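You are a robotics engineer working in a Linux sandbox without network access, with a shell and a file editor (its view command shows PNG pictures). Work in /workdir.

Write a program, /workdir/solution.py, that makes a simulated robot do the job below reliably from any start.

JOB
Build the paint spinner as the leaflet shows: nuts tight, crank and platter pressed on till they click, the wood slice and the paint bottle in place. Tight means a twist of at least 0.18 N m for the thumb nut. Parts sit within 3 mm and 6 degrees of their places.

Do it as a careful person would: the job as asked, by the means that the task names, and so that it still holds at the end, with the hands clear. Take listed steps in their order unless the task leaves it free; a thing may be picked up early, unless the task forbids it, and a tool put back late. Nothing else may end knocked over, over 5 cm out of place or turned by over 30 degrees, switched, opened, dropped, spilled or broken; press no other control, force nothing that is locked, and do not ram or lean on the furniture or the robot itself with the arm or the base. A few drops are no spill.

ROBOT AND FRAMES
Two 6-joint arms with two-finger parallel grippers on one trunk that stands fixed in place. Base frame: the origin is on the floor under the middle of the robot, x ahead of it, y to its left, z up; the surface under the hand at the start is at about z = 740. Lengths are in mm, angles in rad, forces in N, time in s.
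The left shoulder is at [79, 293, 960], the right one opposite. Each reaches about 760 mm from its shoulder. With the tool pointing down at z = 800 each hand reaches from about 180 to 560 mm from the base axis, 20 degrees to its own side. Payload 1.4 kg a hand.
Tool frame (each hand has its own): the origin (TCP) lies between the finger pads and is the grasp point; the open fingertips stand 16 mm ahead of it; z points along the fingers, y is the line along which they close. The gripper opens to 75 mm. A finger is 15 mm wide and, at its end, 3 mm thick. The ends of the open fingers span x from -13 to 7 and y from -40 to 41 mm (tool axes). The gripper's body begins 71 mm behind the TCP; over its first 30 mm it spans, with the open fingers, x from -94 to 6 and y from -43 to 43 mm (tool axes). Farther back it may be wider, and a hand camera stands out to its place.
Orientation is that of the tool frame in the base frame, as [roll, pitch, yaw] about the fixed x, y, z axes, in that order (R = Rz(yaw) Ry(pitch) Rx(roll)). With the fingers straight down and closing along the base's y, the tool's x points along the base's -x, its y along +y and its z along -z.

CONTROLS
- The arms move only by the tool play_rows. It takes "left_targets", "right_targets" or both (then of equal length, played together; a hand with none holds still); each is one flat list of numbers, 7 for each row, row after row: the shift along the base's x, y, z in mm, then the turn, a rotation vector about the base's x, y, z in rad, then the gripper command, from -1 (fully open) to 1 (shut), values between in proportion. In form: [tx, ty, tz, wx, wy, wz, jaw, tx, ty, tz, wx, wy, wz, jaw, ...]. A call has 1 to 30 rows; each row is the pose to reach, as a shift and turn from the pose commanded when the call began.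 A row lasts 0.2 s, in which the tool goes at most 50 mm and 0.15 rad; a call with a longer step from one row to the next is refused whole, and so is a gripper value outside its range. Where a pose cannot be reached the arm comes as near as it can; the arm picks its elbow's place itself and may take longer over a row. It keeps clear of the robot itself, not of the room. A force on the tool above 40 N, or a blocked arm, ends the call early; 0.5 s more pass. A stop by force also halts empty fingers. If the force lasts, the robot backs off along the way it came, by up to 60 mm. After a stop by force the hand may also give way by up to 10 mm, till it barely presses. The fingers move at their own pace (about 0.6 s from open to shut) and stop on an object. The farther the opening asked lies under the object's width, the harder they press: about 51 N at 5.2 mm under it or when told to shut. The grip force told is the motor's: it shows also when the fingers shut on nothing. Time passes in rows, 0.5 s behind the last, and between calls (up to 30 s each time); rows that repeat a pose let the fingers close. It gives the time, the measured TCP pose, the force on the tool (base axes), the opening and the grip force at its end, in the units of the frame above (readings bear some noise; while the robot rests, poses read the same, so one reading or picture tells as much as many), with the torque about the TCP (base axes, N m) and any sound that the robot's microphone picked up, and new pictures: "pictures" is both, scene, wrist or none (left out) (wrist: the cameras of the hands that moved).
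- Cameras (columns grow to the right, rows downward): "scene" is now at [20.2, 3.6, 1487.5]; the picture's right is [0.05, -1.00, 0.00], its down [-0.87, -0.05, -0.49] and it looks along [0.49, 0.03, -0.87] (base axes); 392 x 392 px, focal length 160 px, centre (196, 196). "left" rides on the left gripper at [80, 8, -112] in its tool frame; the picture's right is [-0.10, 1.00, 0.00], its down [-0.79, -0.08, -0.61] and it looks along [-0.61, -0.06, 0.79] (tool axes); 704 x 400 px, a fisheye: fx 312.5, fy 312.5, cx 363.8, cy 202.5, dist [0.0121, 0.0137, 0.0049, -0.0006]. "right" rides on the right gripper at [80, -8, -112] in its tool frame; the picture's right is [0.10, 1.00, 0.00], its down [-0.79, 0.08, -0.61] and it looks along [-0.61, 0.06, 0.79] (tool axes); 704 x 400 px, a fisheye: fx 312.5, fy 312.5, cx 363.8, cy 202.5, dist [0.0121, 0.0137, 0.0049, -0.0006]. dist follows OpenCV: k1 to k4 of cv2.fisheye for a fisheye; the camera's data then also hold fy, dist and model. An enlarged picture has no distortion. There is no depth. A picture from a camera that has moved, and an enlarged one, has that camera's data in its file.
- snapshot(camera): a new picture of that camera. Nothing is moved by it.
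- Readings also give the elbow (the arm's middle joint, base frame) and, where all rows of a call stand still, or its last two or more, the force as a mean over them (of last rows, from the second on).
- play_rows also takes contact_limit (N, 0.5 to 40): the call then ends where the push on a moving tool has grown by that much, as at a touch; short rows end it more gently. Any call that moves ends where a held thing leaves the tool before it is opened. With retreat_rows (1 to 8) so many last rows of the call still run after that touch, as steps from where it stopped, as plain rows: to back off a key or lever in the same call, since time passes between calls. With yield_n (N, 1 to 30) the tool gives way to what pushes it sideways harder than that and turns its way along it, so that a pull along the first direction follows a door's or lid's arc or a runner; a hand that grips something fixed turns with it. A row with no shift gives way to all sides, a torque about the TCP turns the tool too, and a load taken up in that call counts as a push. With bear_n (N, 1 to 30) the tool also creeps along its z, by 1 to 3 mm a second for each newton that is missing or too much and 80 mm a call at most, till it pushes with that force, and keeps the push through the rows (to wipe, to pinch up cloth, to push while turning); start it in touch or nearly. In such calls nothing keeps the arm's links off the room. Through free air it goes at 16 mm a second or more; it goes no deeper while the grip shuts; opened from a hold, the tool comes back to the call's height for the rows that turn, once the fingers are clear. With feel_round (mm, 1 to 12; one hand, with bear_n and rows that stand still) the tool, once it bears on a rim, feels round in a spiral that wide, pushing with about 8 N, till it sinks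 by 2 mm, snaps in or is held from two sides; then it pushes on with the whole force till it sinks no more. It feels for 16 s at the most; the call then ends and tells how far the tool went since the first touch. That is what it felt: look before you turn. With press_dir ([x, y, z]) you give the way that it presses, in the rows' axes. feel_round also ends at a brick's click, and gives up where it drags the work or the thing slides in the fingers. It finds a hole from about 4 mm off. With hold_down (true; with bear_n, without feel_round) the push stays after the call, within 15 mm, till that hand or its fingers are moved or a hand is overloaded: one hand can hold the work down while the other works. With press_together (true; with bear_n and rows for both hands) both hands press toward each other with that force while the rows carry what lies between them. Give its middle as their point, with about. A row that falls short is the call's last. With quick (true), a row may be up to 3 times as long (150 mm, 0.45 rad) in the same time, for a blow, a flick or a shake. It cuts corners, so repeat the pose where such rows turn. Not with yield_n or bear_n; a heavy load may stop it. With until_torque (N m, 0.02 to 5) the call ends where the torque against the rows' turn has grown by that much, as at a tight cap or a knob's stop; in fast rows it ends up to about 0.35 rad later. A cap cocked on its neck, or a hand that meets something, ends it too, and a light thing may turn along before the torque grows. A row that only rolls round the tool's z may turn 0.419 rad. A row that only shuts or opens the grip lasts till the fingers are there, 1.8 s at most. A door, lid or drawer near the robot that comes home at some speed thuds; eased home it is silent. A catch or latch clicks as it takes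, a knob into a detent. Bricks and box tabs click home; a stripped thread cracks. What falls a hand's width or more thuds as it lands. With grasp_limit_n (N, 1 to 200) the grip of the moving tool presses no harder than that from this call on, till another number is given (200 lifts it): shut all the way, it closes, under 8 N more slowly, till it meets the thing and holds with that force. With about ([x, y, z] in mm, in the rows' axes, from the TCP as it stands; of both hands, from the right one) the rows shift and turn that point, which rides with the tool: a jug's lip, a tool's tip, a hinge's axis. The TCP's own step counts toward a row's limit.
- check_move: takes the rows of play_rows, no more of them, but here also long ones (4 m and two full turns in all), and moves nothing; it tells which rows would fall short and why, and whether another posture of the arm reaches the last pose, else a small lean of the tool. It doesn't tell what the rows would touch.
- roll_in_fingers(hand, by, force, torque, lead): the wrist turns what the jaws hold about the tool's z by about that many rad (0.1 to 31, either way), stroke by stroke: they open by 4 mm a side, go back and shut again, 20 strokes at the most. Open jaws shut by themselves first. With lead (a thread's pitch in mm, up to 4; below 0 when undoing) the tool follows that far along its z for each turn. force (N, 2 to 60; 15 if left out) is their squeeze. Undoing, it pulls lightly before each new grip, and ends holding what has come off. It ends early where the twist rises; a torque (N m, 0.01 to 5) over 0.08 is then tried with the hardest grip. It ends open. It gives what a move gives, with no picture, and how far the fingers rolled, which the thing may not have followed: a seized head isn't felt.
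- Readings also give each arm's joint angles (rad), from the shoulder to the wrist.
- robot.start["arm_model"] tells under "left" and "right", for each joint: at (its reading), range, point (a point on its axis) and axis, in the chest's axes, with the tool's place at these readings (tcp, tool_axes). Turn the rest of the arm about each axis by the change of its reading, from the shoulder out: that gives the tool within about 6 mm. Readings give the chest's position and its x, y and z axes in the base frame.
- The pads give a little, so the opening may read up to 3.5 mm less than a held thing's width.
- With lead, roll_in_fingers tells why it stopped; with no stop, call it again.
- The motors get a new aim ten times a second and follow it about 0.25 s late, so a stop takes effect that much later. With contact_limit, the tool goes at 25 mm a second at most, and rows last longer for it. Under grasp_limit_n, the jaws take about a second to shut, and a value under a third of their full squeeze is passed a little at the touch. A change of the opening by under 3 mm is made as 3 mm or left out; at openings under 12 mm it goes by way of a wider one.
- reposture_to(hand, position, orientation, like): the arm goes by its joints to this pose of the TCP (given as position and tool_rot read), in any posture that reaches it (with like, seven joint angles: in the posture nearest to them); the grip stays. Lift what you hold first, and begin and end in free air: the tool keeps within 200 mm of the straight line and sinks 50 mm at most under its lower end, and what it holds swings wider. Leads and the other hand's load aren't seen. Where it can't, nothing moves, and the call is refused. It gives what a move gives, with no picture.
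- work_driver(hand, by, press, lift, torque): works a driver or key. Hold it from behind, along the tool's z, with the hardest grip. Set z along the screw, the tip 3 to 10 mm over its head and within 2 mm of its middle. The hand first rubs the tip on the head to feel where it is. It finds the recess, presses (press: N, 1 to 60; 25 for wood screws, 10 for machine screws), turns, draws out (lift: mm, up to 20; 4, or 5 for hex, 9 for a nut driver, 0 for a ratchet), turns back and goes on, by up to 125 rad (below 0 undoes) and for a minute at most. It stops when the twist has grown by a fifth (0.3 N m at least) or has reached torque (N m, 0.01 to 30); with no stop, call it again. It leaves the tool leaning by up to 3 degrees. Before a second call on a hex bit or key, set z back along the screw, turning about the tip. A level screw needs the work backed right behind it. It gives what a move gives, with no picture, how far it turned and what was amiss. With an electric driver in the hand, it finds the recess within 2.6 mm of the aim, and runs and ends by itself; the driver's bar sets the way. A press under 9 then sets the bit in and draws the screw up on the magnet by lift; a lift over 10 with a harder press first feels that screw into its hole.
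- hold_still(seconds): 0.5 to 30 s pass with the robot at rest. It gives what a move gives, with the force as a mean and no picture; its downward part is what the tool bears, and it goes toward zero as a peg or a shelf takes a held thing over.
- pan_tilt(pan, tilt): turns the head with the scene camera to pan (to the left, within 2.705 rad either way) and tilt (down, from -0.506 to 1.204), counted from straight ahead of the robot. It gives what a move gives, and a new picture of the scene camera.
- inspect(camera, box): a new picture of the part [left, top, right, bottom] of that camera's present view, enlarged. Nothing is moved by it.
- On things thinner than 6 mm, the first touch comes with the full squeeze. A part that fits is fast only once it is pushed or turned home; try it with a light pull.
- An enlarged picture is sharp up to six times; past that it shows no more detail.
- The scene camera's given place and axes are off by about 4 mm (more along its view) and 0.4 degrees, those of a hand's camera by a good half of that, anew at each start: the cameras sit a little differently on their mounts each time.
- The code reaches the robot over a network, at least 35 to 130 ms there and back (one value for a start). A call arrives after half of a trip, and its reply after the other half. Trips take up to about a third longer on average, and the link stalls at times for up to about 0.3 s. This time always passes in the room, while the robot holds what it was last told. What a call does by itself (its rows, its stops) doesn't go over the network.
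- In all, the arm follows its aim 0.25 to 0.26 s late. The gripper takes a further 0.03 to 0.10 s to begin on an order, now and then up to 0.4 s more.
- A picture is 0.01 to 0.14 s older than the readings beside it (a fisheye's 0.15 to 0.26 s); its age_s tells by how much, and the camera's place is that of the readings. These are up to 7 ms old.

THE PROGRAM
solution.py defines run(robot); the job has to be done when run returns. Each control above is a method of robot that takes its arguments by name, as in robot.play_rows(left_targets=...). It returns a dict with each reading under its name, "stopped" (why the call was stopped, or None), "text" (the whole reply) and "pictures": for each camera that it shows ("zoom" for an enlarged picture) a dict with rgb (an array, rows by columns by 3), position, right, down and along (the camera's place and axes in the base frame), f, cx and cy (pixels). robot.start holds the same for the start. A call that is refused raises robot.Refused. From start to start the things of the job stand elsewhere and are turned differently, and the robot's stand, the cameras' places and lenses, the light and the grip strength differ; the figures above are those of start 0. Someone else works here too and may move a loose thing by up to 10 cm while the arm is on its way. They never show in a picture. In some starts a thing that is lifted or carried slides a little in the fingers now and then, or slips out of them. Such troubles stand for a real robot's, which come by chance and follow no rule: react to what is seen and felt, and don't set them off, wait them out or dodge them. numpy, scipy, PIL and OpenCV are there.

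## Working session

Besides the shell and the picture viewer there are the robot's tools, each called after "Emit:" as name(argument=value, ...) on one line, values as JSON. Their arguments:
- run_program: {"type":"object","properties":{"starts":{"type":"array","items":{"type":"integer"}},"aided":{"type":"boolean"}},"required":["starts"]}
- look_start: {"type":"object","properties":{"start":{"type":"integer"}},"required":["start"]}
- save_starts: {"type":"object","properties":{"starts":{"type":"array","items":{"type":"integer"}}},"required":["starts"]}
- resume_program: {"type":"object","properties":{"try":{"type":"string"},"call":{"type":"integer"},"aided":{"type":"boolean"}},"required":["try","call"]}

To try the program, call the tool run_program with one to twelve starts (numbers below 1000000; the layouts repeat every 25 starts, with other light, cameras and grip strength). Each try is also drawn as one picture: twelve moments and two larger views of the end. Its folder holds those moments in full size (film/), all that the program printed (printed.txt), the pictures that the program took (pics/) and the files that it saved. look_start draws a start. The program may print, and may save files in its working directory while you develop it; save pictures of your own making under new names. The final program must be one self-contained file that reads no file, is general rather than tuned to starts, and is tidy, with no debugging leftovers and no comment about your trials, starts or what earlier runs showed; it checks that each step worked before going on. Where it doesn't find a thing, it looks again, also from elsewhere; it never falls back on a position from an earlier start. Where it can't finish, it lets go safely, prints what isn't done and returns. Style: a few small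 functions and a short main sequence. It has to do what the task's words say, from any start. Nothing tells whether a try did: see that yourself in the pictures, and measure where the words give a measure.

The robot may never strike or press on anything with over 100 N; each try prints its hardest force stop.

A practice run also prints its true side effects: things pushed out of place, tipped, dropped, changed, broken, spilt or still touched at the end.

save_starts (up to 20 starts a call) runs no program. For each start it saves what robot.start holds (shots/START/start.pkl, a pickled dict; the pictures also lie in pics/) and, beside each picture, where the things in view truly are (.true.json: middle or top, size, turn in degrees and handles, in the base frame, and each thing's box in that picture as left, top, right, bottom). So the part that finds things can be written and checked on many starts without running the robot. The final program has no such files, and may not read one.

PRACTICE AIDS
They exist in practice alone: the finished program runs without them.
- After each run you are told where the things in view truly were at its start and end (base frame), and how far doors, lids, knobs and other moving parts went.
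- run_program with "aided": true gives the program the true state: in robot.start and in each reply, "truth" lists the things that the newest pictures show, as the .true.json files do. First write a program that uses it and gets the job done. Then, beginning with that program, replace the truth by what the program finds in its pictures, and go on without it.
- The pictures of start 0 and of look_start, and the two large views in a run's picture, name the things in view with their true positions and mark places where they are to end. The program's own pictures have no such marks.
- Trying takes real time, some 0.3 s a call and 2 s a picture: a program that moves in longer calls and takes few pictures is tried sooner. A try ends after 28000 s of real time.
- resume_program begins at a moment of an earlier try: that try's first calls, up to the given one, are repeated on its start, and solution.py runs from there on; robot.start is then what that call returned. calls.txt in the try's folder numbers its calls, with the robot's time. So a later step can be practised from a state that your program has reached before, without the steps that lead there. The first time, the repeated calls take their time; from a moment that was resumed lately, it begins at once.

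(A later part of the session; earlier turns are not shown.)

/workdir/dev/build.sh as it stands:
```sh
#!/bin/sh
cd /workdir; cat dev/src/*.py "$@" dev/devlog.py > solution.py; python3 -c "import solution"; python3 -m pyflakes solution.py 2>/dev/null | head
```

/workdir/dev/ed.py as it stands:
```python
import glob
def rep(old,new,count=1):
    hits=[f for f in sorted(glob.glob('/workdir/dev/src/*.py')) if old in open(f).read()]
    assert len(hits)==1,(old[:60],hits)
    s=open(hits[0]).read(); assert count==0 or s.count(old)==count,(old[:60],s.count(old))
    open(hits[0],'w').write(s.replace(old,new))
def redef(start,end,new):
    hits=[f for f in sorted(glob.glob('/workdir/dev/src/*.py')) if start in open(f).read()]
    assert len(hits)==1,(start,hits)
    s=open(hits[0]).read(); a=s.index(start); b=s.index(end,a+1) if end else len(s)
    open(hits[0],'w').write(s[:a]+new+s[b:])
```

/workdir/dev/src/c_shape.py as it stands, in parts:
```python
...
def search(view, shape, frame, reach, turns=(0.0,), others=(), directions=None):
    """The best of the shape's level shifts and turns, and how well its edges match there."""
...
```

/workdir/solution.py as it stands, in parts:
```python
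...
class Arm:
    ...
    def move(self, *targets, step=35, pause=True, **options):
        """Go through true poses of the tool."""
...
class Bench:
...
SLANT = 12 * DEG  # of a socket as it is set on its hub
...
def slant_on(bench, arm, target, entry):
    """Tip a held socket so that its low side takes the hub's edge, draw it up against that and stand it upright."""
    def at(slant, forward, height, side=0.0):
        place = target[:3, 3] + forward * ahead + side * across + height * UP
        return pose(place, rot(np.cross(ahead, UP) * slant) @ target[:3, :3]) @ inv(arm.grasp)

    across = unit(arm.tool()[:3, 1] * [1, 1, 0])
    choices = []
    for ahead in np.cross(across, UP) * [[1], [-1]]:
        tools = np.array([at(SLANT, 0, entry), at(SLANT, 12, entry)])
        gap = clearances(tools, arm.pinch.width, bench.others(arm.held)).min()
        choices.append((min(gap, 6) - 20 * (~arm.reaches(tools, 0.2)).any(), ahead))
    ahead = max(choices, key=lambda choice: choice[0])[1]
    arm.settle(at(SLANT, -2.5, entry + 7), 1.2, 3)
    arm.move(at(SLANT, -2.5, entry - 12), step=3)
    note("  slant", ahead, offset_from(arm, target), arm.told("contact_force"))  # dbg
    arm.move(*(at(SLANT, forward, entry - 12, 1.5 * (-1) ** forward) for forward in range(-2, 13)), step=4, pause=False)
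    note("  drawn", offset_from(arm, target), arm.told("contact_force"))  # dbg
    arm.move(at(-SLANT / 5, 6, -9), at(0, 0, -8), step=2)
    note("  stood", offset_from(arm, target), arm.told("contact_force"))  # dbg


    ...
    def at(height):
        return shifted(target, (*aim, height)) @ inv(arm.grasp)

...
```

View /tmp/o2.png

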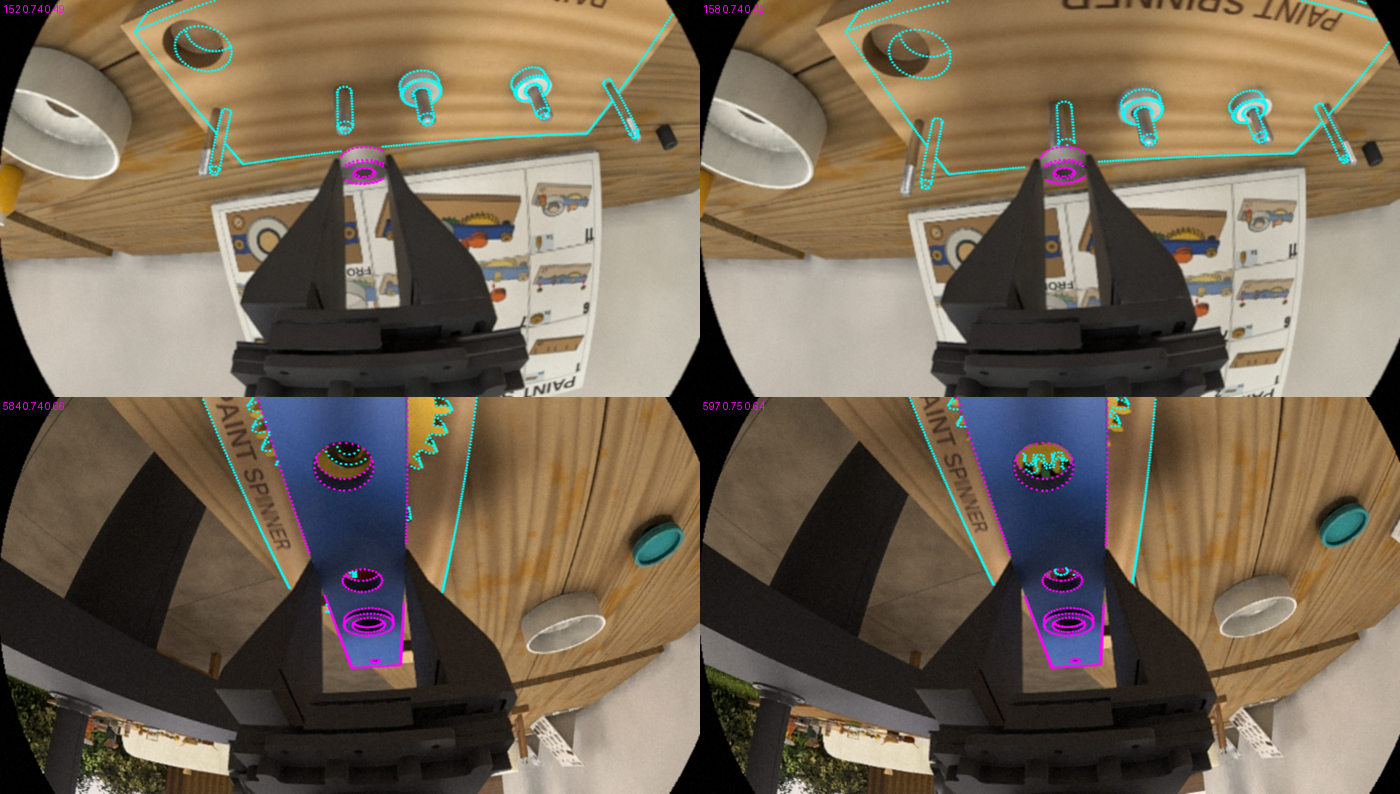

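```bash
cd /workdir; cat > dev/stats.py <<'E'
import glob,sys,re,collections
R=collections.defaultdict(list)
for run in sorted(sum((glob.glob(f'runs/{p}_start*') for p in sys.argv[1:]),[])):
    try: lines=open(run+'/notes.txt').read().split('\n')
    except: continue
    cur=None; last=''; cnt=collections.Counter(); n=0
    for l in lines:
        w=l.split()
        if len(w)<2: continue
        if w[1]=='CHECKPOINT':
            if cur and n: R[cur].append((n,run[-3:]))
            cur=None;n=0
        if w[1]=='CARRY' and ' True ' in l: cur=re.search(r'CARRY (.*) (left|right)',l)[1]
        if w[1] in('sink','slant') and last=='hover': n+=1
        if w[1] in('hover','sink','slant'): last=w[1]
    if cur and n: R[cur].append((n,run[-3:]))
for k,v in R.items(): print('%-13s'%k,sorted(collections.Counter(n for n,_ in v).items()),[x for x in v if x[0]>2])
E
python dev/stats.py 030 024 023; grep -h SETBACK runs/0{30,24}_start*/notes.txt | cut -d' ' -f3- | sed 's/^ *[0-9]* *SETBACK//; s/^SETBACK//' | cut -c1-70| sort | uniq -c | sort -rn
```

```text
washer        [(1, 103)] []
large gear    [(1, 33)] []
medium gear   [(1, 33)] []
small gear    [(1, 32), (2, 1)] []
sleeve        [(1, 58), (2, 5)] []
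cover         [(1, 25), (2, 4), (4, 1), (5, 1)] [(4, '155'), (5, '208')]
thumb nut     [(1, 56), (2, 2), (4, 1)] [(4, '197')]
crank         [(1, 22), (2, 4), (8, 1)] [(8, '158')]
splash guard  [(1, 23), (2, 3)] []
platter       [(1, 12), (2, 5), (3, 3), (4, 3), (5, 2), (7, 1)] [(4, '166'), (4, '176'), (3, '177'), (3, '181'), (5, '185'), (3, '202'), (7, '204'), (4, '210'), (5, '211')]
wood slice    [(1, 24), (3, 1), (19, 1)] [(19, '166'), (3, '210')]
paint bottle  [(1, 25), (2, 1)] []
     10  the washer is not where it was
      6  no sleeve is to be seen
      4  the sleeve is not where it was
      4  the right arm fell short
      4  the fingers do not get round the crank
      4  the cover is not where it was
      3  the thumb nut does not sit well
      3  the left arm fell short
      3  no thumb nut is to be seen
      2 the wood slice does not sit well
      2 the fingers do not get round the splash guard
      2  the thumb nut is not where it was
      2  the fingers do not get round the splash guard
      2  stopped in row 5 (right hand): the held thing left the tool; the comm
      1 the thumb nut does not sit well
      1 the platter does not go onto its seat
      1  the platter does not sit well
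      1  the fingers do not get round the platter
      1  the base is not where it was
      1  stopped in row 7 (right hand): the held thing left the tool; the comm
      1  stopped in row 6 (right hand): the held thing left the tool; the comm
      1  stopped in row 4 (right hand): the held thing left the tool; the comm
      1  stopped in row 20 (left hand): the held thing left the tool; the comm
      1  stopped in row 14 (left hand): the held thing left the tool; the comm
      1  stopped in row 12 (left hand): the held thing left the tool; the comm
```

```bash
cd /workdir; for r in 030_start204 030_start211 030_start210 030_start202 030_start200 024_start185 024_start176; do echo $r; awk '/CARRY platter.*True/{p=1} /CARRY wood/{p=0} p' runs/$r/notes.txt | grep -E "CARRY|slant|drawn|stood|sink|peck|circled|SEATED|SETB|picked" | cut -c1-120 | head -34; done
```

```text
030_start204
 917 CARRY platter right 0.00 True [ 479.8 -219.4] [410.3 -64.1] 2.13
 932  picked [-1.7  0.1 -1.5] [-0.4 -0.5 -0.1]
 949   slant [ 0.8  0.6 -0. ] [-2.6 -1.3  4.7] [0.2, -0.3, 8.7]
 950   drawn [-3.   0.9  5.1] [-4.4, -3.6, 6.1]
 951   stood [-2.9 -1.7  6.3] [1.2, 1.4, 5.8]
 964   slant [ 0.8  0.6 -0. ] [-1.9 -2.7  5.5] [0.0, 0.7, 10.3]
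 965   drawn [-2.2 -0.   5.6] [-3.1, -2.0, 6.8]
 966   stood [-2.6 -2.   6.6] [2.4, 1.5, 5.4]
 978   sink [-1.1 -0.4  5.8] [2.2, 1.5, 6.4]
 979   peck [-0.1  0.2 14.2] [-0.5, 0.5, -1.3]
 980   sink [0.4 1.  5.8] [1.5, 1.0, 5.8]
 981   peck [-0.8 -0.8 10.8] [0.2, -0.4, -1.5]
 982   sink [ 0.7 -0.6  5.9] [1.4, 1.1, 5.8]
 983   sink [ 0.6 -0.2  5.4] [1.0, 0.4, 8.4]
 985   circled [-0.1  1.3  6.5] [3.2, 2.0, 5.6]
1001   slant [ 0.7  0.7 -0. ] [-1.4 -2.6  4.8] [0.1, -0.3, 8.6]
1002   drawn [-0.6  0.6  5. ] [-4.0, -3.3, 5.8]
1003   stood [-0.7 -1.1  5.8] [1.8, 1.2, 5.2]
1015   slant [ 0.7  0.7 -0. ] [-2.5 -1.5  5.2] [-1.0, 0.6, 6.4]
1016   drawn [-2.4  1.   5.3] [-4.9, -3.2, 6.7]
1017   stood [-2.4 -1.6  6.3] [2.1, 0.8, 5.8]
1027   sink [-0.5  0.3  6.3] [1.2, 0.9, 5.9]
1028   peck [-0.5  0.  12.1] [-0.9, -1.2, -1.5]
1029   sink [ 0.2 -0.1  6.2] [2.1, 0.7, 5.7]
1030   peck [-0.   0.2 12.3] [0.5, -0.5, -0.9]
1031   sink [0.1 0.7 6.2] [1.0, 1.0, 7.3]
1032   sink [0.2 0.7 5.9] [0.7, 1.0, 8.2]
1034   circled [0.7 1.1 7. ] [4.0, 2.5, 3.7]
1035 SETBACK the platter does not go onto its seat
1060 CARRY platter right 10.00 True [ 476.3 -218.7] [410.7 -64.4] 2.32
1075  picked [ 0.4  0.2 -1.4] [-0.   0.2 -0.4]
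1088   slant [ 0.9  0.4 -0. ] [ 0.4 -0.3  4.3] [-0.5, -0.2, 8.6]
1089   drawn [ 1.2  1.  -0.5] [-3.7, -2.6, 4.4]
1090   stood [-0.1  0.8 -0.9] [1.2, 0.6, 3.5]
030_start211
 862 CARRY platter right 10.00 True [ 513.5 -251.1] [400.6 -10.8] 2.34
 876  picked [-1.7  0.1 -1.9] [-0.3 -0.2 -0.4]
 890   slant [ 0.8  0.6 -0. ] [ 0.2 -0.8  7. ] [-1.0, -0.8, 9.6]
 891   drawn [0.5 0.5 6.9] [-4.4, -3.6, 6.5]
 892   stood [1.8 0.7 6.3] [0.5, 0.9, 4.5]
 908   slant [ 0.8  0.6 -0. ] [-0.1 -0.8  4.8] [-2.2, -0.6, 8.3]
 909   drawn [0.7 0.3 5.4] [-5.0, -4.4, 6.9]
 910   stood [ 0.1 -1.   6.8] [0.9, 0.3, 4.9]
 920   sink [0.1 1.  6.1] [0.7, 0.8, 7.5]
 921   peck [ 1.5  0.1 13. ] [-0.6, 0.3, -0.7]
 922   sink [ 1.7 -0.8  6. ] [0.7, 1.1, 5.6]
 923   peck [-0.  -0.4 10.6] [0.4, 0.8, -1.4]
 924   sink [0.9 0.9 6.2] [0.4, 2.3, 7.9]
 925   sink [1.2 0.6 6.2] [1.6, 1.9, 9.2]
 927   circled [1.2 1.2 6.6] [1.3, 1.9, 4.0]
 944   slant [ 0.8  0.6 -0. ] [-1.7 -0.6  4.4] [-0.9, -1.0, 8.9]
 945   drawn [-0.1  0.2  4.8] [-5.5, -4.4, 6.4]
 946   stood [-0.8 -1.2  6.1] [1.6, 1.1, 5.3]
 957   slant [ 0.8  0.6 -0. ] [-0.8 -0.3  6.3] [-0.9, -0.7, 7.9]
 958   drawn [0.1 1.7 0.2] [-4.8, -3.9, 4.1]
 959   stood [ 0.1  0.8 -0.4] [1.8, 1.2, 2.4]
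 965  SEATED platter [ 0.1 -0.4  1.3] 0.35 0.92 0.72
 970  SEATED platter [-0.  -0.1  1.8] 0.20 0.27 0.70
 981  SEATED platter [ 0.1 -0.5  0.2] 0.23 -0.16 0.70
030_start210
 905 CARRY platter right 0.00 True [ 453.7 -393.4] [403.1 -60.9] 2.30
 919  picked [ 0.2  0.2 -0.4] [-0.1  0.   0.7]
 930   slant [ 1.  -0.2  0. ] [-3.1  0.9  5.1] [-1.1, 0.1, 7.1]
 931   drawn [ 0.1 -2.   4.9] [-4.7, -1.9, 4.7]
 932   stood [-2.5  0.8  6.2] [0.3, 0.9, 5.1]
 943   slant [ 1.  -0.2  0. ] [-3.2  1.   7.8] [0.1, 0.1, 7.8]
 944   drawn [-0.3 -0.7  7.5] [-3.9, -1.2, 6.0]
 945   stood [-1.7  1.6  6.6] [0.8, -0.6, 4.8]
 956   sink [-0.1  0.   5.8] [1.9, 1.9, 5.3]
 957   peck [ 0.8  0.5 14.4] [-0.1, -0.4, -1.8]
 958   sink [ 0.9 -0.6  6.1] [1.9, 1.7, 5.3]
 959   peck [-0.5 -0.8 12.8] [0.5, -1.0, -0.7]
 960   sink [0.2 1.  6. ] [1.8, 1.0, 5.2]
 961   sink [0.  1.1 5.6] [0.4, 0.3, 7.7]
 963   circled [0.1 1.3 6.4] [2.7, 1.4, 3.6]
 977   slant [ 1.  -0.2  0. ] [-3.1  1.1  5.8] [-0.6, 0.5, 6.4]
 978   drawn [ 2.9 -1.4  3.3] [-4.1, -1.2, 2.5]
 979   stood [ 0.2  0.7 -0.6] [3.2, 1.1, 2.2]
 985  SEATED platter [-0.5 -0.5  1.2] 0.42 1.63 0.71
 990  SEATED platter [-0.6 -0.5  1.4] 0.35 0.49 0.70
1001  SEATED platter [-0.5 -0.6  0. ] 0.39 1.04 0.70
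030_start202
1165 CARRY platter left 0.00 True [462.9 418.5] [385.   88.5] 2.15
1179  picked [-0.2  0.1 -0.5] [ 0.3 -0.2  0.4]
1189   slant [ 0.8 -0.6  0. ] [-3.3  2.6  5.3] [-0.8, 0.7, 7.7]
1190   drawn [-2.4  1.9  5.4] [-4.3, 2.4, 7.4]
1191   stood [-3.   1.2  6.6] [-0.5, 1.3, 6.3]
1202   slant [ 0.8 -0.6  0. ] [-2.4  1.4  5.3] [-0.4, 0.6, 9.1]
1203   drawn [-1.1  1.6  5.6] [-4.2, 3.5, 6.9]
1204   stood [-2.2  1.3  6.7] [2.1, -1.3, 5.8]
1214   sink [-0.7 -0.4 -0.8] [0.5, -0.1, 2.2]
1220  SEATED platter [ 0.7 -0.6  1.8] 0.44 -0.23 0.68
1225  SEATED platter [ 0.4 -0.1  1.3] 0.29 0.27 0.68
1236  SEATED platter [0.3 0.1 0.4] 0.19 0.44 0.69
030_start200
 838 CARRY platter right 20.00 True [ 476.  -484.9] [432.9  93.4] 6.32
 853  picked [-2.5  0.3 -1.4] [ 0.7 -0.3  1.4]
 869   slant [ 0.6  0.8 -0. ] [-0.3 -1.3  5.1] [-1.2, -0.5, 3.1]
 870   drawn [-0.2  2.7  1.3] [-3.5, -5.0, 3.8]
 871   stood [ 0.6 -0.1 -0.5] [2.7, 2.3, 1.2]
 877  SEATED platter [-0.7  0.7  5. ] 0.27 -0.90 0.56
 877 SETBACK the platter does not sit well
 897  SEATED platter [-0.6  0.4  2. ] 0.64 0.19 0.72
 916  SEATED platter [-0.   0.   1.8] 0.42 0.55 0.70
 928  SEATED platter [-0.1 -0.   0.6] 0.48 1.34 0.68
024_start185
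 898 CARRY platter right 0.00 True [ 461.7 -396.3] [406.9 -67.5] 2.23
 912  picked [-1.8  0.1 -3.5] [ 0.  -0.2 -1.5]
 930   slant [ 1.  0. -0.] [-0.9  1.8  8. ] [1.2, 1.0, 7.6]
 931   drawn [1.2 0.6 7.4] [-5.0, -4.0, 6.7]
 932   stood [-1.4  2.3  6.3] [2.5, -0.7, 4.7]
 945   slant [ 1.  0. -0.] [-2.  -0.5  5.1] [-2.0, -0.6, 6.0]
 946   drawn [-0.1 -1.4  5.3] [-5.3, -2.6, 6.4]
 947   stood [-2.1  0.2  6.4] [1.1, 0.7, 5.0]
 957   sink [ 0.5 -0.2  6.3] [2.6, 1.0, 6.0]
 958   peck [ 0.2  0.3 11.7] [0.7, -0.3, -1.1]
 959   sink [-0.4  0.4  6. ] [0.2, 0.3, 6.6]
 960   peck [ 0.3  0.5 13.2] [-0.3, -1.1, -0.5]
 961   sink [0.8 1.1 6.1] [1.7, 1.0, 6.6]
 962   sink [0.8 1.1 5.8] [1.9, -0.3, 8.0]
 964   circled [1.2 1.5 6.7] [4.0, 1.8, 3.7]
 975   slant [ 1.  0. -0.] [-1.9  0.5  5.1] [1.0, 0.4, 8.5]
 976   drawn [ 0.3 -0.7  5.4] [-4.4, -3.4, 7.3]
 977   stood [-1.5  0.6  6.4] [2.1, 1.1, 5.6]
 991   slant [ 1.  0. -0.] [-1.   1.1  2. ] [0.3, 0.3, 4.2]
 992   drawn [1.6 0.4 1.4] [-3.5, -1.5, 3.1]
 993   stood [-0.2  1.  -1. ] [1.7, 1.3, 3.0]
 999  SEATED platter [-0.4 -0.4  1.1] 0.67 1.05 0.72
1004  SEATED platter [-0.6 -0.3  1.5] 0.34 0.68 0.74
1015  SEATED platter [-0.2 -0.5  0. ] 0.34 0.09 0.74
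024_start176
 872 CARRY platter right 10.00 True [ 502.5 -210.1] [388.7  34. ] 3.26
 886  picked [-0.   0.1 -0.2] [-0.6  0.1 -1.2]
 896   slant [ 0.9  0.5 -0. ] [-4.1 -1.2  4.5] [0.0, -0.3, 5.6]
 897   drawn [-1.3 -1.8  4.8] [-2.7, -3.6, 5.7]
 898   stood [1.2 2.5 6. ] [2.4, 0.7, 3.3]
 909   slant [ 0.9  0.5 -0. ] [-3.  -1.2  5.1] [-0.6, 0.4, 6.6]
 910   drawn [-0.8 -1.7  5.2] [-5.0, -4.9, 6.0]
 911   stood [0.9 2.1 6.8] [1.7, 2.1, 4.5]
 924   sink [-0.1 -0.4  5.4] [0.0, 0.5, 4.2]
 925   peck [ 1.5  1.6 16.2] [-0.9, -0.2, -0.3]
 926   sink [ 0.  -0.2  5.2] [0.0, -0.2, 3.2]
 927   peck [ 1.9  0.9 15.8] [1.1, 0.6, -1.4]
 928   sink [0.3 0.4 5.4] [1.0, 2.0, 4.9]
 929   sink [0.4 0.1 4.8] [-0.6, -1.1, 7.0]
 931   circled [1.7 3.4 6.2] [2.0, 2.9, 4.3]
 943   slant [ 0.9  0.5 -0. ] [-1.4  0.3  4.2] [-0.5, 0.8, 4.2]
 944   drawn [1.5 0.3 1.6] [-4.4, -4.7, 2.2]
 945   stood [-0.5  0.8 -0.9] [1.9, 1.6, 2.4]
 951  SEATED platter [1.  0.5 1. ] 0.36 0.91 0.70
 958  SEATED platter [0.4 0.4 1.5] 0.23 0.35 0.71
 969  SEATED platter [0.9 0.4 0.2] 0.30 0.57 0.71
```

```bash
cd /workdir; cat > /tmp/e.py <<'E'
exec(open('dev/ed.py').read())
rep('''    arm.move(*(at(SLANT, forward, entry - 12, 1.5 * (-1) ** forward) for forward in range(-2, 13)), step=4, pause=False)
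''','''    draw = [(forward, 12) for forward in range(-2, 12)] + [(12, depth) for depth in (10, 8, 6, 5, 5, 8, 12)]
    arm.move(*(at(SLANT, forward, entry - depth, 1.5 * (-1) ** k) for k, (forward, depth) in enumerate(draw)),
             step=4, pause=False)
''')
E
python /tmp/e.py; dev/build.sh; tail -5 solution.py; grep -c _hide solution.py
```

```text
    finally:
        _pickle.dump((LOGGED.log, NOTES), open("log.pkl", "wb"))
        _pickle.dump(NOTES, open("ckpt.pkl", "wb"))
        _pickle.dump(SHOTS, open("shots.pkl", "wb"))
        import resource; print("real time %.0f, cpu %.0f, rss %d" % (_time.time() - t, _time.process_time(), resource.getrusage(0).ru_maxrss >> 10))
0
```

Emit:
run_program(starts=[212,213,214,215,216,217,218,219,220,221,222,223])

```text
start 212: the program ran to its end; ended at 1701 s after 1011 calls; force stops 0; side effects: none; picture: runs/033_start212/film.png
truly, at the start (base frame, mm): spinner base middle [520.0, -15.0, 770.0], turned -83.0 degrees; thick washer middle [399.0, 240.0, 744.0], turned -108.0 degrees; large gear middle [432.0, 393.0, 759.0], turned -58.0 degrees; thick washer middle [314.0, 372.0, 744.0], turned -47.0 degrees; medium gear middle [577.0, 219.0, 750.0], turned -96.0 degrees; thick washer middle [470.0, 165.0, 744.0], turned 27.0 degrees; small gear middle [468.0, 262.0, 759.0], turned 142.0 degrees; spacer sleeve middle [658.0, 157.0, 751.0], turned 176.0 degrees; spacer sleeve middle [637.0, 368.0, 751.0], turned -107.0 degrees; gear cover middle [387.0, -21.0, 746.0], turned -89.0 degrees; splash guard middle [501.0, -376.0, 757.0], turned 77.0 degrees; bare wood slice middle [369.0, -321.0, 748.0], turned 36.0 degrees; paint dropper bottle middle [608.0, -260.0, 779.0], turned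 -45.0 degrees; thumb nut middle [332.0, -196.0, 746.0], turned -175.0 degrees; thumb nut middle [419.0, -242.0, 746.0], turned 26.0 degrees; crank middle [378.0, -450.0, 759.0], turned -91.0 degrees
truly, at the end (base frame, mm): spinner base middle [425.0, -39.0, 770.0], turned -87.0 degrees; large gear middle [427.0, 21.0, 785.0], turned -34.0 degrees; medium gear middle [431.0, -45.0, 776.0], turned -150.0 degrees; small gear middle [433.0, -87.0, 785.0], turned 113.0 degrees; spacer sleeve middle [438.0, -160.0, 769.0], turned 125.0 degrees; gear cover middle [430.0, -40.0, 786.0], turned -87.0 degrees; splash guard middle [433.0, -88.0, 805.0], turned 156.0 degrees; bare wood slice middle [434.0, -86.0, 818.0], turned 6.0 degrees; paint dropper bottle middle [390.0, -153.0, 785.0], turned -3.0 degrees; thumb nut middle [437.0, -161.0, 794.0], turned 135.0 degrees; thumb nut middle [423.0, 83.0, 794.0], turned 17.0 degrees; crank middle [428.0, 10.0, 814.0], turned -86.0 degrees; platter middle [433.0, -87.0, 805.0], turned -67.0 degrees
Setback: the small gear is not where it was
The paint spinner is built.
real time 3006, cpu 433, rss 442

start 213: the program ran to its end; ended at 1613 s after 912 calls; force stops 0; side effects: none; picture: runs/033_start213/film.png
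truly, at the start (base frame, mm): spinner base middle [456.0, 78.0, 770.0], turned -94.0 degrees; thick washer middle [303.0, 358.0, 744.0], turned 40.0 degrees; large gear middle [526.0, 305.0, 759.0], turned 108.0 degrees; thick washer middle [275.0, 461.0, 744.0], turned -73.0 degrees; medium gear middle [641.0, 396.0, 750.0], turned -4.0 degrees; thick washer middle [319.0, 299.0, 744.0], turned 174.0 degrees; small gear middle [462.0, 410.0, 759.0], turned 92.0 degrees; spacer sleeve middle [360.0, 366.0, 751.0], turned 15.0 degrees; spacer sleeve middle [483.0, 499.0, 751.0], turned -12.0 degrees; gear cover middle [301.0, 121.0, 746.0], turned -108.0 degrees; splash guard middle [492.0, -172.0, 757.0], turned -100.0 degrees; bare wood slice middle [288.0, -174.0, 748.0], turned -144.0 degrees; paint dropper bottle middle [496.0, -286.0, 779.0], turned -112.0 degrees; thumb nut middle [609.0, -141.0, 746.0], turned 59.0 degrees; thumb nut middle [352.0, -149.0, 746.0], turned 90.0 degrees; crank middle [329.0, -320.0, 759.0], turned -39.0 degrees
truly, at the end (base frame, mm): spinner base middle [419.0, 83.0, 770.0], turned -105.0 degrees; large gear middle [440.0, 139.0, 785.0], turned 79.0 degrees; medium gear middle [422.0, 76.0, 776.0], turned -41.0 degrees; gear cover middle [424.0, 82.0, 786.0], turned -105.0 degrees; splash guard middle [412.0, 35.0, 805.0], turned -133.0 degrees; bare wood slice middle [411.0, 35.0, 818.0], turned 67.0 degrees; paint dropper bottle middle [349.0, -14.0, 785.0], turned -89.0 degrees; thumb nut middle [392.0, -36.0, 794.0], turned 54.0 degrees; thumb nut middle [456.0, 199.0, 794.0], turned -152.0 degrees; crank middle [438.0, 129.0, 814.0], turned -103.0 degrees; platter middle [411.0, 35.0, 805.0], turned -49.0 degrees
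The paint spinner is built.
real time 2712, cpu 381, rss 437

start 214: the program ran to its end; ended at 1872 s after 1095 calls; force stops 0; side effects: none; picture: runs/033_start214/film.png
truly, at the start (base frame, mm): spinner base middle [489.0, 95.0, 770.0], turned 87.0 degrees; large gear middle [431.0, 563.0, 759.0], turned 76.0 degrees; thick washer middle [526.0, 431.0, 744.0], turned 124.0 degrees; medium gear middle [686.0, 533.0, 750.0], turned -72.0 degrees; thick washer middle [313.0, 124.0, 744.0], turned -151.0 degrees; small gear middle [588.0, 334.0, 759.0], turned -152.0 degrees; spacer sleeve middle [576.0, 430.0, 751.0], turned 167.0 degrees; spacer sleeve middle [509.0, 297.0, 751.0], turned 156.0 degrees; gear cover middle [367.0, 82.0, 746.0], turned -91.0 degrees; splash guard middle [624.0, -167.0, 757.0], turned -159.0 degrees; bare wood slice middle [501.0, -220.0, 748.0], turned -22.0 degrees; paint dropper bottle middle [338.0, -230.0, 779.0], turned 119.0 degrees; thumb nut middle [434.0, -259.0, 746.0], turned 24.0 degrees; thumb nut middle [284.0, -237.0, 746.0], turned -117.0 degrees; crank middle [656.0, 47.0, 759.0], turned 1.0 degrees; platter middle [336.0, -150.0, 750.0], turned 126.0 degrees
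truly, at the end (base frame, mm): spinner base middle [403.0, 81.0, 770.0], turned 87.0 degrees; large gear middle [395.0, 22.0, 785.0], turned 69.0 degrees; gear cover middle [398.0, 83.0, 786.0], turned 86.0 degrees; splash guard middle [402.0, 131.0, 805.0], turned -117.0 degrees; bare wood slice middle [402.0, 131.0, 818.0], turned 33.0 degrees; paint dropper bottle middle [452.0, 191.0, 785.0], turned -96.0 degrees; thumb nut middle [391.0, -40.0, 794.0], turned -12.0 degrees; thumb nut middle [405.0, 204.0, 794.0], turned -78.0 degrees; crank middle [395.0, 33.0, 814.0], turned 87.0 degrees; platter middle [401.0, 131.0, 805.0], turned -103.0 degrees
The paint spinner is built.
real time 3103, cpu 428, rss 434

start 215: the program ran to its end; ended at 1802 s after 1057 calls; force stops 0; side effects: none; picture: runs/033_start215/film.png
truly, at the start (base frame, mm): spinner base middle [513.0, 159.0, 770.0], turned -88.0 degrees; thick washer middle [582.0, 521.0, 744.0], turned -63.0 degrees; large gear middle [508.0, 417.0, 759.0], turned -66.0 degrees; thick washer middle [341.0, 352.0, 744.0], turned 80.0 degrees; medium gear middle [642.0, 98.0, 750.0], turned -90.0 degrees; thick washer middle [361.0, 411.0, 744.0], turned 146.0 degrees; small gear middle [648.0, 170.0, 759.0], turned -108.0 degrees; spacer sleeve middle [363.0, 532.0, 751.0], turned -4.0 degrees; spacer sleeve middle [406.0, 349.0, 751.0], turned -11.0 degrees; gear cover middle [358.0, 147.0, 746.0], turned 101.0 degrees; splash guard middle [548.0, -90.0, 757.0], turned -95.0 degrees; bare wood slice middle [567.0, -274.0, 748.0], turned 112.0 degrees; paint dropper bottle middle [503.0, -200.0, 779.0], turned 81.0 degrees; thumb nut middle [380.0, -236.0, 746.0],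 turned -80.0 degrees; thumb nut middle [505.0, -380.0, 746.0], turned -85.0 degrees; crank middle [332.0, -67.0, 759.0], turned -70.0 degrees
truly, at the end (base frame, mm): spinner base middle [410.0, 182.0, 770.0], turned -88.0 degrees; large gear middle [413.0, 242.0, 785.0], turned -89.0 degrees; medium gear middle [415.0, 176.0, 776.0], turned -83.0 degrees; gear cover middle [414.0, 182.0, 786.0], turned -88.0 degrees; splash guard middle [417.0, 134.0, 805.0], turned -107.0 degrees; bare wood slice middle [417.0, 134.0, 818.0], turned 163.0 degrees; paint dropper bottle middle [372.0, 69.0, 785.0], turned 100.0 degrees; thumb nut middle [410.0, 304.0, 794.0], turned -12.0 degrees; thumb nut middle [419.0, 60.0, 794.0], turned -74.0 degrees; crank middle [413.0, 231.0, 814.0], turned -88.0 degrees; platter middle [417.0, 134.0, 805.0], turned -80.0 degrees
Setback: the cover does not sit well
The paint spinner is built.
real time 4259, cpu 1124, rss 532

start 216: the program ran to its end; ended at 1780 s after 1013 calls; force stops 0; side effects: none; picture: runs/033_start216/film.png
truly, at the start (base frame, mm): spinner base middle [474.0, -45.0, 770.0], turned -91.0 degrees; thick washer middle [253.0, 3.0, 744.0], turned 178.0 degrees; large gear middle [282.0, 291.0, 759.0], turned -89.0 degrees; thick washer middle [610.0, -5.0, 744.0], turned -101.0 degrees; medium gear middle [398.0, 191.0, 750.0], turned 53.0 degrees; thick washer middle [269.0, 193.0, 744.0], turned 132.0 degrees; small gear middle [492.0, 269.0, 759.0], turned -123.0 degrees; spacer sleeve middle [661.0, 138.0, 751.0], turned -5.0 degrees; spacer sleeve middle [422.0, 345.0, 751.0], turned -172.0 degrees; gear cover middle [333.0, -27.0, 746.0], turned -77.0 degrees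; splash guard middle [411.0, -393.0, 757.0], turned 177.0 degrees; paint dropper bottle middle [306.0, -557.0, 779.0], turned 23.0 degrees; thumb nut middle [480.0, -254.0, 746.0], turned 112.0 degrees; thumb nut middle [647.0, -418.0, 746.0], turned -131.0 degrees; crank middle [318.0, -212.0, 759.0], turned 138.0 degrees; platter middle [608.0, -219.0, 750.0], turned -171.0 degrees
truly, at the end (base frame, mm): spinner base middle [409.0, -29.0, 770.0], turned -94.0 degrees; large gear middle [419.0, 30.0, 785.0], turned 159.0 degrees; medium gear middle [414.0, -36.0, 776.0], turned -93.0 degrees; small gear middle [411.0, -78.0, 785.0], turned -167.0 degrees; spacer sleeve middle [406.0, -151.0, 769.0], turned -6.0 degrees; gear cover middle [415.0, -29.0, 786.0], turned -94.0 degrees; splash guard middle [412.0, -78.0, 805.0], turned -111.0 degrees; bare wood slice middle [411.0, -78.0, 818.0], turned 133.0 degrees; paint dropper bottle middle [360.0, -138.0, 785.0], turned 93.0 degrees; thumb nut middle [423.0, 92.0, 794.0], turned 132.0 degrees; thumb nut middle [406.0, -152.0, 794.0], turned -139.0 degrees; crank middle [418.0, 19.0, 814.0], turned -94.0 degrees; platter middle [411.0, -78.0, 805.0], turned -146.0 degrees
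Setback: the washer is not where it was
The paint spinner is built.
real time 3078, cpu 423, rss 442

start 217: the program ran to its end; ended at 1832 s after 1108 calls; force stops 0; side effects: none; picture: runs/033_start217/film.png
truly, at the start (base frame, mm): spinner base middle [594.0, -89.0, 770.0], turned -90.0 degrees; thick washer middle [712.0, 321.0, 744.0], turned 139.0 degrees; large gear middle [711.0, 210.0, 759.0], turned -83.0 degrees; thick washer middle [396.0, 266.0, 744.0], turned -75.0 degrees; medium gear middle [513.0, 406.0, 750.0], turned 177.0 degrees; thick washer middle [548.0, 96.0, 744.0], turned -89.0 degrees; small gear middle [462.0, 148.0, 759.0], turned 170.0 degrees; spacer sleeve middle [612.0, 285.0, 751.0], turned 174.0 degrees; gear cover middle [473.0, -38.0, 746.0], turned -86.0 degrees; splash guard middle [432.0, -458.0, 757.0], turned 168.0 degrees; bare wood slice middle [728.0, -87.0, 748.0], turned 156.0 degrees; paint dropper bottle middle [479.0, -242.0, 779.0], turned 0.0 degrees; thumb nut middle [536.0, -347.0, 746.0], turned -18.0 degrees; thumb nut middle [565.0, -399.0, 746.0], turned -141.0 degrees; crank middle [444.0, -308.0, 759.0], turned -65.0 degrees; platter middle [641.0, -294.0, 750.0], turned 146.0 degrees
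truly, at the end (base frame, mm): spinner base middle [459.0, -31.0, 770.0], turned -90.0 degrees; large gear middle [465.0, 29.0, 785.0], turned -29.0 degrees; medium gear middle [465.0, -37.0, 776.0], turned 89.0 degrees; small gear middle [465.0, -79.0, 785.0], turned 128.0 degrees; spacer sleeve middle [463.0, -153.0, 769.0], turned 180.0 degrees; gear cover middle [464.0, -31.0, 786.0], turned -90.0 degrees; splash guard middle [465.0, -79.0, 805.0], turned -119.0 degrees; bare wood slice middle [465.0, -80.0, 818.0], turned 172.0 degrees; paint dropper bottle middle [416.0, -142.0, 785.0], turned 20.0 degrees; thumb nut middle [465.0, 91.0, 794.0], turned -21.0 degrees; thumb nut middle [464.0, -153.0, 794.0], turned -137.0 degrees; crank middle [465.0, 18.0, 814.0], turned -90.0 degrees; platter middle [465.0, -79.0, 805.0], turned 175.0 degrees
Setback: the base is not to be seen
Setback: the sleeve is not where it was
The paint spinner is built.
real time 3087, cpu 454, rss 426

start 218: the program ran to its end; ended at 1742 s after 1023 calls; force stops 0; side effects: none; picture: runs/033_start218/film.png
truly, at the start (base frame, mm): spinner base middle [446.0, -76.0, 770.0], turned -94.0 degrees; thick washer middle [310.0, 201.0, 744.0], turned -21.0 degrees; large gear middle [562.0, 135.0, 759.0], turned 178.0 degrees; thick washer middle [594.0, 226.0, 744.0], turned -141.0 degrees; medium gear middle [621.0, -112.0, 750.0], turned 57.0 degrees; thick washer middle [382.0, 114.0, 744.0], turned -58.0 degrees; small gear middle [494.0, 351.0, 759.0], turned 7.0 degrees; spacer sleeve middle [325.0, 294.0, 751.0], turned -140.0 degrees; spacer sleeve middle [653.0, 172.0, 751.0], turned -45.0 degrees; gear cover middle [317.0, -52.0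, 746.0], turned -88.0 degrees; splash guard middle [518.0, -392.0, 757.0], turned 11.0 degrees; bare wood slice middle [302.0, -264.0, 748.0], turned 36.0 degrees; paint dropper bottle middle [573.0, -509.0, 779.0], turned 80.0 degrees; thumb nut middle [308.0, -506.0, 746.0], turned -72.0 degrees; thumb nut middle [353.0, -404.0, 746.0], turned -80.0 degrees; crank middle [390.0, -304.0, 759.0], turned -164.0 degrees
truly, at the end (base frame, mm): spinner base middle [379.0, -80.0, 770.0], turned -97.0 degrees; large gear middle [391.0, -21.0, 785.0], turned 153.0 degrees; medium gear middle [383.0, -87.0, 776.0], turned 87.0 degrees; small gear middle [378.0, -129.0, 785.0], turned -62.0 degrees; spacer sleeve middle [369.0, -202.0, 769.0], turned -155.0 degrees; gear cover middle [383.0, -82.0, 786.0], turned -97.0 degrees; splash guard middle [378.0, -129.0, 805.0], turned 79.0 degrees; bare wood slice middle [377.0, -128.0, 818.0], turned 76.0 degrees; paint dropper bottle middle [323.0, -186.0, 785.0], turned 118.0 degrees; thumb nut middle [369.0, -202.0, 794.0], turned -57.0 degrees; thumb nut middle [399.0, 40.0, 794.0], turned -50.0 degrees; crank middle [390.0, -32.0, 814.0], turned -96.0 degrees; platter middle [378.0, -129.0, 805.0], turned -149.0 degrees
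The paint spinner is built.
real time 2971, cpu 397, rss 449

start 219: the program ran to its end; ended at 1616 s after 918 calls; force stops 0; side effects: none; picture: runs/033_start219/film.png
truly, at the start (base frame, mm): spinner base middle [451.0, 83.0, 770.0], turned -82.0 degrees; thick washer middle [408.0, 460.0, 744.0], turned 114.0 degrees; large gear middle [554.0, 357.0, 759.0], turned -176.0 degrees; thick washer middle [302.0, 239.0, 744.0], turned -162.0 degrees; medium gear middle [309.0, 351.0, 750.0], turned -75.0 degrees; thick washer middle [382.0, 548.0, 744.0], turned -131.0 degrees; small gear middle [619.0, 64.0, 759.0], turned 175.0 degrees; spacer sleeve middle [607.0, 126.0, 751.0], turned 0.0 degrees; spacer sleeve middle [467.0, 330.0, 751.0], turned -153.0 degrees; gear cover middle [284.0, 40.0, 746.0], turned -86.0 degrees; splash guard middle [579.0, -190.0, 757.0], turned -98.0 degrees; bare wood slice middle [406.0, -139.0, 748.0], turned 165.0 degrees; paint dropper bottle middle [531.0, -326.0, 779.0], turned 77.0 degrees; thumb nut middle [318.0, -159.0, 746.0], turned -125.0 degrees; thumb nut middle [291.0, -212.0, 746.0], turned -6.0 degrees; crank middle [457.0, -326.0, 759.0], turned -70.0 degrees
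truly, at the end (base frame, mm): spinner base middle [407.0, 87.0, 770.0], turned -95.0 degrees; large gear middle [417.0, 146.0, 785.0], turned 87.0 degrees; medium gear middle [412.0, 80.0, 776.0], turned -171.0 degrees; gear cover middle [412.0, 86.0, 786.0], turned -95.0 degrees; splash guard middle [409.0, 37.0, 805.0], turned -57.0 degrees; bare wood slice middle [409.0, 37.0, 818.0], turned -66.0 degrees; paint dropper bottle middle [356.0, -22.0, 785.0], turned 106.0 degrees; thumb nut middle [422.0, 208.0, 794.0], turned 9.0 degrees; thumb nut middle [402.0, -35.0, 794.0], turned 37.0 degrees; crank middle [416.0, 135.0, 814.0], turned -94.0 degrees; platter middle [408.0, 38.0, 805.0], turned -96.0 degrees
The paint spinner is built.
real time 2758, cpu 394, rss 446

start 220: the program ran to its end; ended at 1795 s after 1066 calls; force stops 0; side effects: none; picture: runs/033_start220/film.png
truly, at the start (base frame, mm): spinner base middle [483.0, 150.0, 770.0], turned -80.0 degrees; thick washer middle [451.0, 435.0, 744.0], turned -100.0 degrees; large gear middle [577.0, 407.0, 759.0], turned 97.0 degrees; thick washer middle [312.0, 235.0, 744.0], turned -127.0 degrees; medium gear middle [357.0, 374.0, 750.0], turned -177.0 degrees; thick washer middle [375.0, 527.0, 744.0], turned -86.0 degrees; small gear middle [618.0, 125.0, 759.0], turned 69.0 degrees; spacer sleeve middle [361.0, 294.0, 751.0], turned -2.0 degrees; spacer sleeve middle [498.0, 372.0, 751.0], turned 96.0 degrees; gear cover middle [352.0, 63.0, 746.0], turned -90.0 degrees; splash guard middle [522.0, -104.0, 757.0], turned -65.0 degrees; bare wood slice middle [392.0, -354.0, 748.0], turned -73.0 degrees; paint dropper bottle middle [481.0, -277.0, 779.0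], turned 76.0 degrees; thumb nut middle [430.0, -273.0, 746.0], turned -95.0 degrees; thumb nut middle [537.0, -312.0, 746.0], turned -168.0 degrees; crank middle [383.0, -188.0, 759.0], turned 75.0 degrees
truly, at the end (base frame, mm): spinner base middle [436.0, 192.0, 770.0], turned -100.0 degrees; large gear middle [452.0, 250.0, 785.0], turned -174.0 degrees; medium gear middle [440.0, 185.0, 776.0], turned 151.0 degrees; gear cover middle [441.0, 192.0, 786.0], turned -100.0 degrees; splash guard middle [433.0, 144.0, 805.0], turned -31.0 degrees; bare wood slice middle [433.0, 143.0, 818.0], turned -8.0 degrees; paint dropper bottle middle [374.0, 90.0, 785.0], turned 117.0 degrees; thumb nut middle [463.0, 311.0, 794.0], turned -57.0 degrees; thumb nut middle [420.0, 71.0, 794.0], turned -145.0 degrees; crank middle [451.0, 239.0, 814.0], turned -98.0 degrees; platter middle [433.0, 144.0, 805.0], turned -60.0 degrees
The paint spinner is built.
real time 3149, cpu 452, rss 441

start 221: the program ran to its end; ended at 1616 s after 934 calls; force stops 0; side effects: none; picture: runs/033_start221/film.png
truly, at the start (base frame, mm): spinner base middle [470.0, -10.0, 770.0], turned -90.0 degrees; thick washer middle [373.0, 204.0, 744.0], turned -150.0 degrees; large gear middle [577.0, 211.0, 759.0], turned -18.0 degrees; thick washer middle [359.0, 449.0, 744.0], turned -65.0 degrees; medium gear middle [662.0, 369.0, 750.0], turned -5.0 degrees; thick washer middle [472.0, 187.0, 744.0], turned -97.0 degrees; small gear middle [299.0, 224.0, 759.0], turned -42.0 degrees; spacer sleeve middle [617.0, 80.0, 751.0], turned -33.0 degrees; spacer sleeve middle [485.0, 401.0, 751.0], turned -110.0 degrees; gear cover middle [286.0, 33.0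, 746.0], turned -89.0 degrees; splash guard middle [543.0, -246.0, 757.0], turned -74.0 degrees; bare wood slice middle [422.0, -315.0, 748.0], turned 103.0 degrees; paint dropper bottle middle [439.0, -231.0, 779.0], turned -2.0 degrees; thumb nut middle [319.0, -164.0, 746.0], turned -18.0 degrees; thumb nut middle [304.0, -323.0, 746.0], turned -75.0 degrees; crank middle [478.0, -416.0, 759.0], turned -12.0 degrees
truly, at the end (base frame, mm): spinner base middle [428.0, -33.0, 770.0], turned -93.0 degrees; large gear middle [436.0, 27.0, 785.0], turned -62.0 degrees; medium gear middle [433.0, -40.0, 776.0], turned -96.0 degrees; spacer sleeve middle [426.0, -155.0, 769.0], turned -73.0 degrees; spacer sleeve middle [439.0, 89.0, 769.0], turned 160.0 degrees; gear cover middle [433.0, -33.0, 786.0], turned -93.0 degrees; splash guard middle [431.0, -82.0, 805.0], turned -48.0 degrees; bare wood slice middle [430.0, -81.0, 818.0], turned 171.0 degrees; paint dropper bottle middle [380.0, -142.0, 785.0], turned 19.0 degrees; thumb nut middle [440.0, 89.0, 794.0], turned -19.0 degrees; thumb nut middle [426.0, -155.0, 794.0], turned -79.0 degrees; crank middle [436.0, 16.0, 814.0], turned -93.0 degrees; platter middle [430.0, -81.0, 805.0], turned -92.0 degrees
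The paint spinner is built.
real time 2795, cpu 383, rss 421

start 222: the program ran to its end; ended at 1751 s after 1067 calls; force stops 0; side effects: none; picture: runs/033_start222/film.png
truly, at the start (base frame, mm): spinner base middle [559.0, -213.0, 770.0], turned -12.0 degrees; thick washer middle [341.0, 7.0, 744.0], turned -39.0 degrees; large gear middle [475.0, -31.0, 759.0], turned 59.0 degrees; thick washer middle [631.0, 256.0, 744.0], turned -160.0 degrees; medium gear middle [558.0, 128.0, 750.0], turned -68.0 degrees; thick washer middle [377.0, 269.0, 744.0], turned -133.0 degrees; small gear middle [659.0, 31.0, 759.0], turned -78.0 degrees; spacer sleeve middle [446.0, 81.0, 751.0], turned 108.0 degrees; spacer sleeve middle [594.0, 11.0, 751.0], turned 103.0 degrees; gear cover middle [375.0, -160.0, 746.0], turned -90.0 degrees; splash guard middle [654.0, -537.0, 757.0], turned 144.0 degrees; bare wood slice middle [427.0, -608.0, 748.0], turned -136.0 degrees; paint dropper bottle middle [536.0, -402.0, 779.0], turned -123.0 degrees; thumb nut middle [315.0, -391.0, 746.0], turned 103.0 degrees; thumb nut middle [483.0, -480.0, 746.0], turned -41.0 degrees; crank middle [314.0, -243.0, 759.0], turned 71.0 degrees
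truly, at the end (base frame, mm): spinner base middle [419.0, -191.0, 770.0], turned -53.0 degrees; large gear middle [387.0, -140.0, 785.0], turned -6.0 degrees; medium gear middle [427.0, -193.0, 776.0], turned 179.0 degrees; small gear middle [452.0, -227.0, 785.0], turned -130.0 degrees; spacer sleeve middle [349.0, -91.0, 769.0], turned -70.0 degrees; spacer sleeve middle [497.0, -285.0, 769.0], turned 65.0 degrees; gear cover middle [423.0, -188.0, 786.0], turned -53.0 degrees; splash guard middle [453.0, -227.0, 805.0], turned -165.0 degrees; bare wood slice middle [452.0, -226.0, 818.0], turned -38.0 degrees; paint dropper bottle middle [453.0, -306.0, 785.0], turned -158.0 degrees; thumb nut middle [349.0, -91.0, 794.0], turned 112.0 degrees; thumb nut middle [497.0, -285.0, 794.0], turned -11.0 degrees; crank middle [393.0, -149.0, 814.0], turned -54.0 degrees; platter middle [452.0, -227.0, 805.0], turned 29.0 degrees
Setback: the washer is not where it was
The paint spinner is built.
real time 3032, cpu 435, rss 426

start 223: the program ran to its end; ended at 1756 s after 1011 calls; force stops 0; side effects: none; picture: runs/033_start223/film.png
truly, at the start (base frame, mm): spinner base middle [526.0, 173.0, 770.0], turned -4.0 degrees; thick washer middle [399.0, 332.0, 744.0], turned -12.0 degrees; large gear middle [624.0, 462.0, 759.0], turned 57.0 degrees; thick washer middle [394.0, 495.0, 744.0], turned 70.0 degrees; medium gear middle [464.0, 372.0, 750.0], turned -97.0 degrees; thick washer middle [535.0, 301.0, 744.0], turned -159.0 degrees; small gear middle [365.0, 577.0, 759.0], turned 152.0 degrees; spacer sleeve middle [382.0, 384.0, 751.0], turned 13.0 degrees; spacer sleeve middle [335.0, 420.0, 751.0], turned -9.0 degrees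; gear cover middle [311.0, 186.0, 746.0], turned -96.0 degrees; splash guard middle [603.0, -71.0, 757.0], turned -76.0 degrees; bare wood slice middle [432.0, -105.0, 748.0], turned 118.0 degrees; paint dropper bottle middle [661.0, -203.0, 779.0], turned 45.0 degrees; thumb nut middle [300.0, -118.0, 746.0], turned -131.0 degrees; thumb nut middle [418.0, -184.0, 746.0], turned 143.0 degrees; crank middle [299.0, -43.0, 759.0], turned 78.0 degrees
truly, at the end (base frame, mm): spinner base middle [390.0, 134.0, 770.0], turned 35.0 degrees; large gear middle [338.0, 103.0, 785.0], turned 7.0 degrees; gear cover middle [387.0, 138.0, 786.0], turned 35.0 degrees; splash guard middle [427.0, 166.0, 805.0], turned -70.0 degrees; bare wood slice middle [426.0, 165.0, 818.0], turned 140.0 degrees; paint dropper bottle middle [507.0, 163.0, 785.0], turned 135.0 degrees; thumb nut middle [486.0, 208.0, 794.0], turned -44.0 degrees; thumb nut middle [287.0, 67.0, 794.0], turned -161.0 degrees; crank middle [347.0, 109.0, 814.0], turned 35.0 degrees; platter middle [427.0, 166.0, 805.0], turned 131.0 degrees; clamp bar middle [355.0, -910.0, 748.0], turned -90.0 degrees
Setback: the medium gear is not where it was
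The paint spinner is built.
real time 2982, cpu 429, rss 446
```

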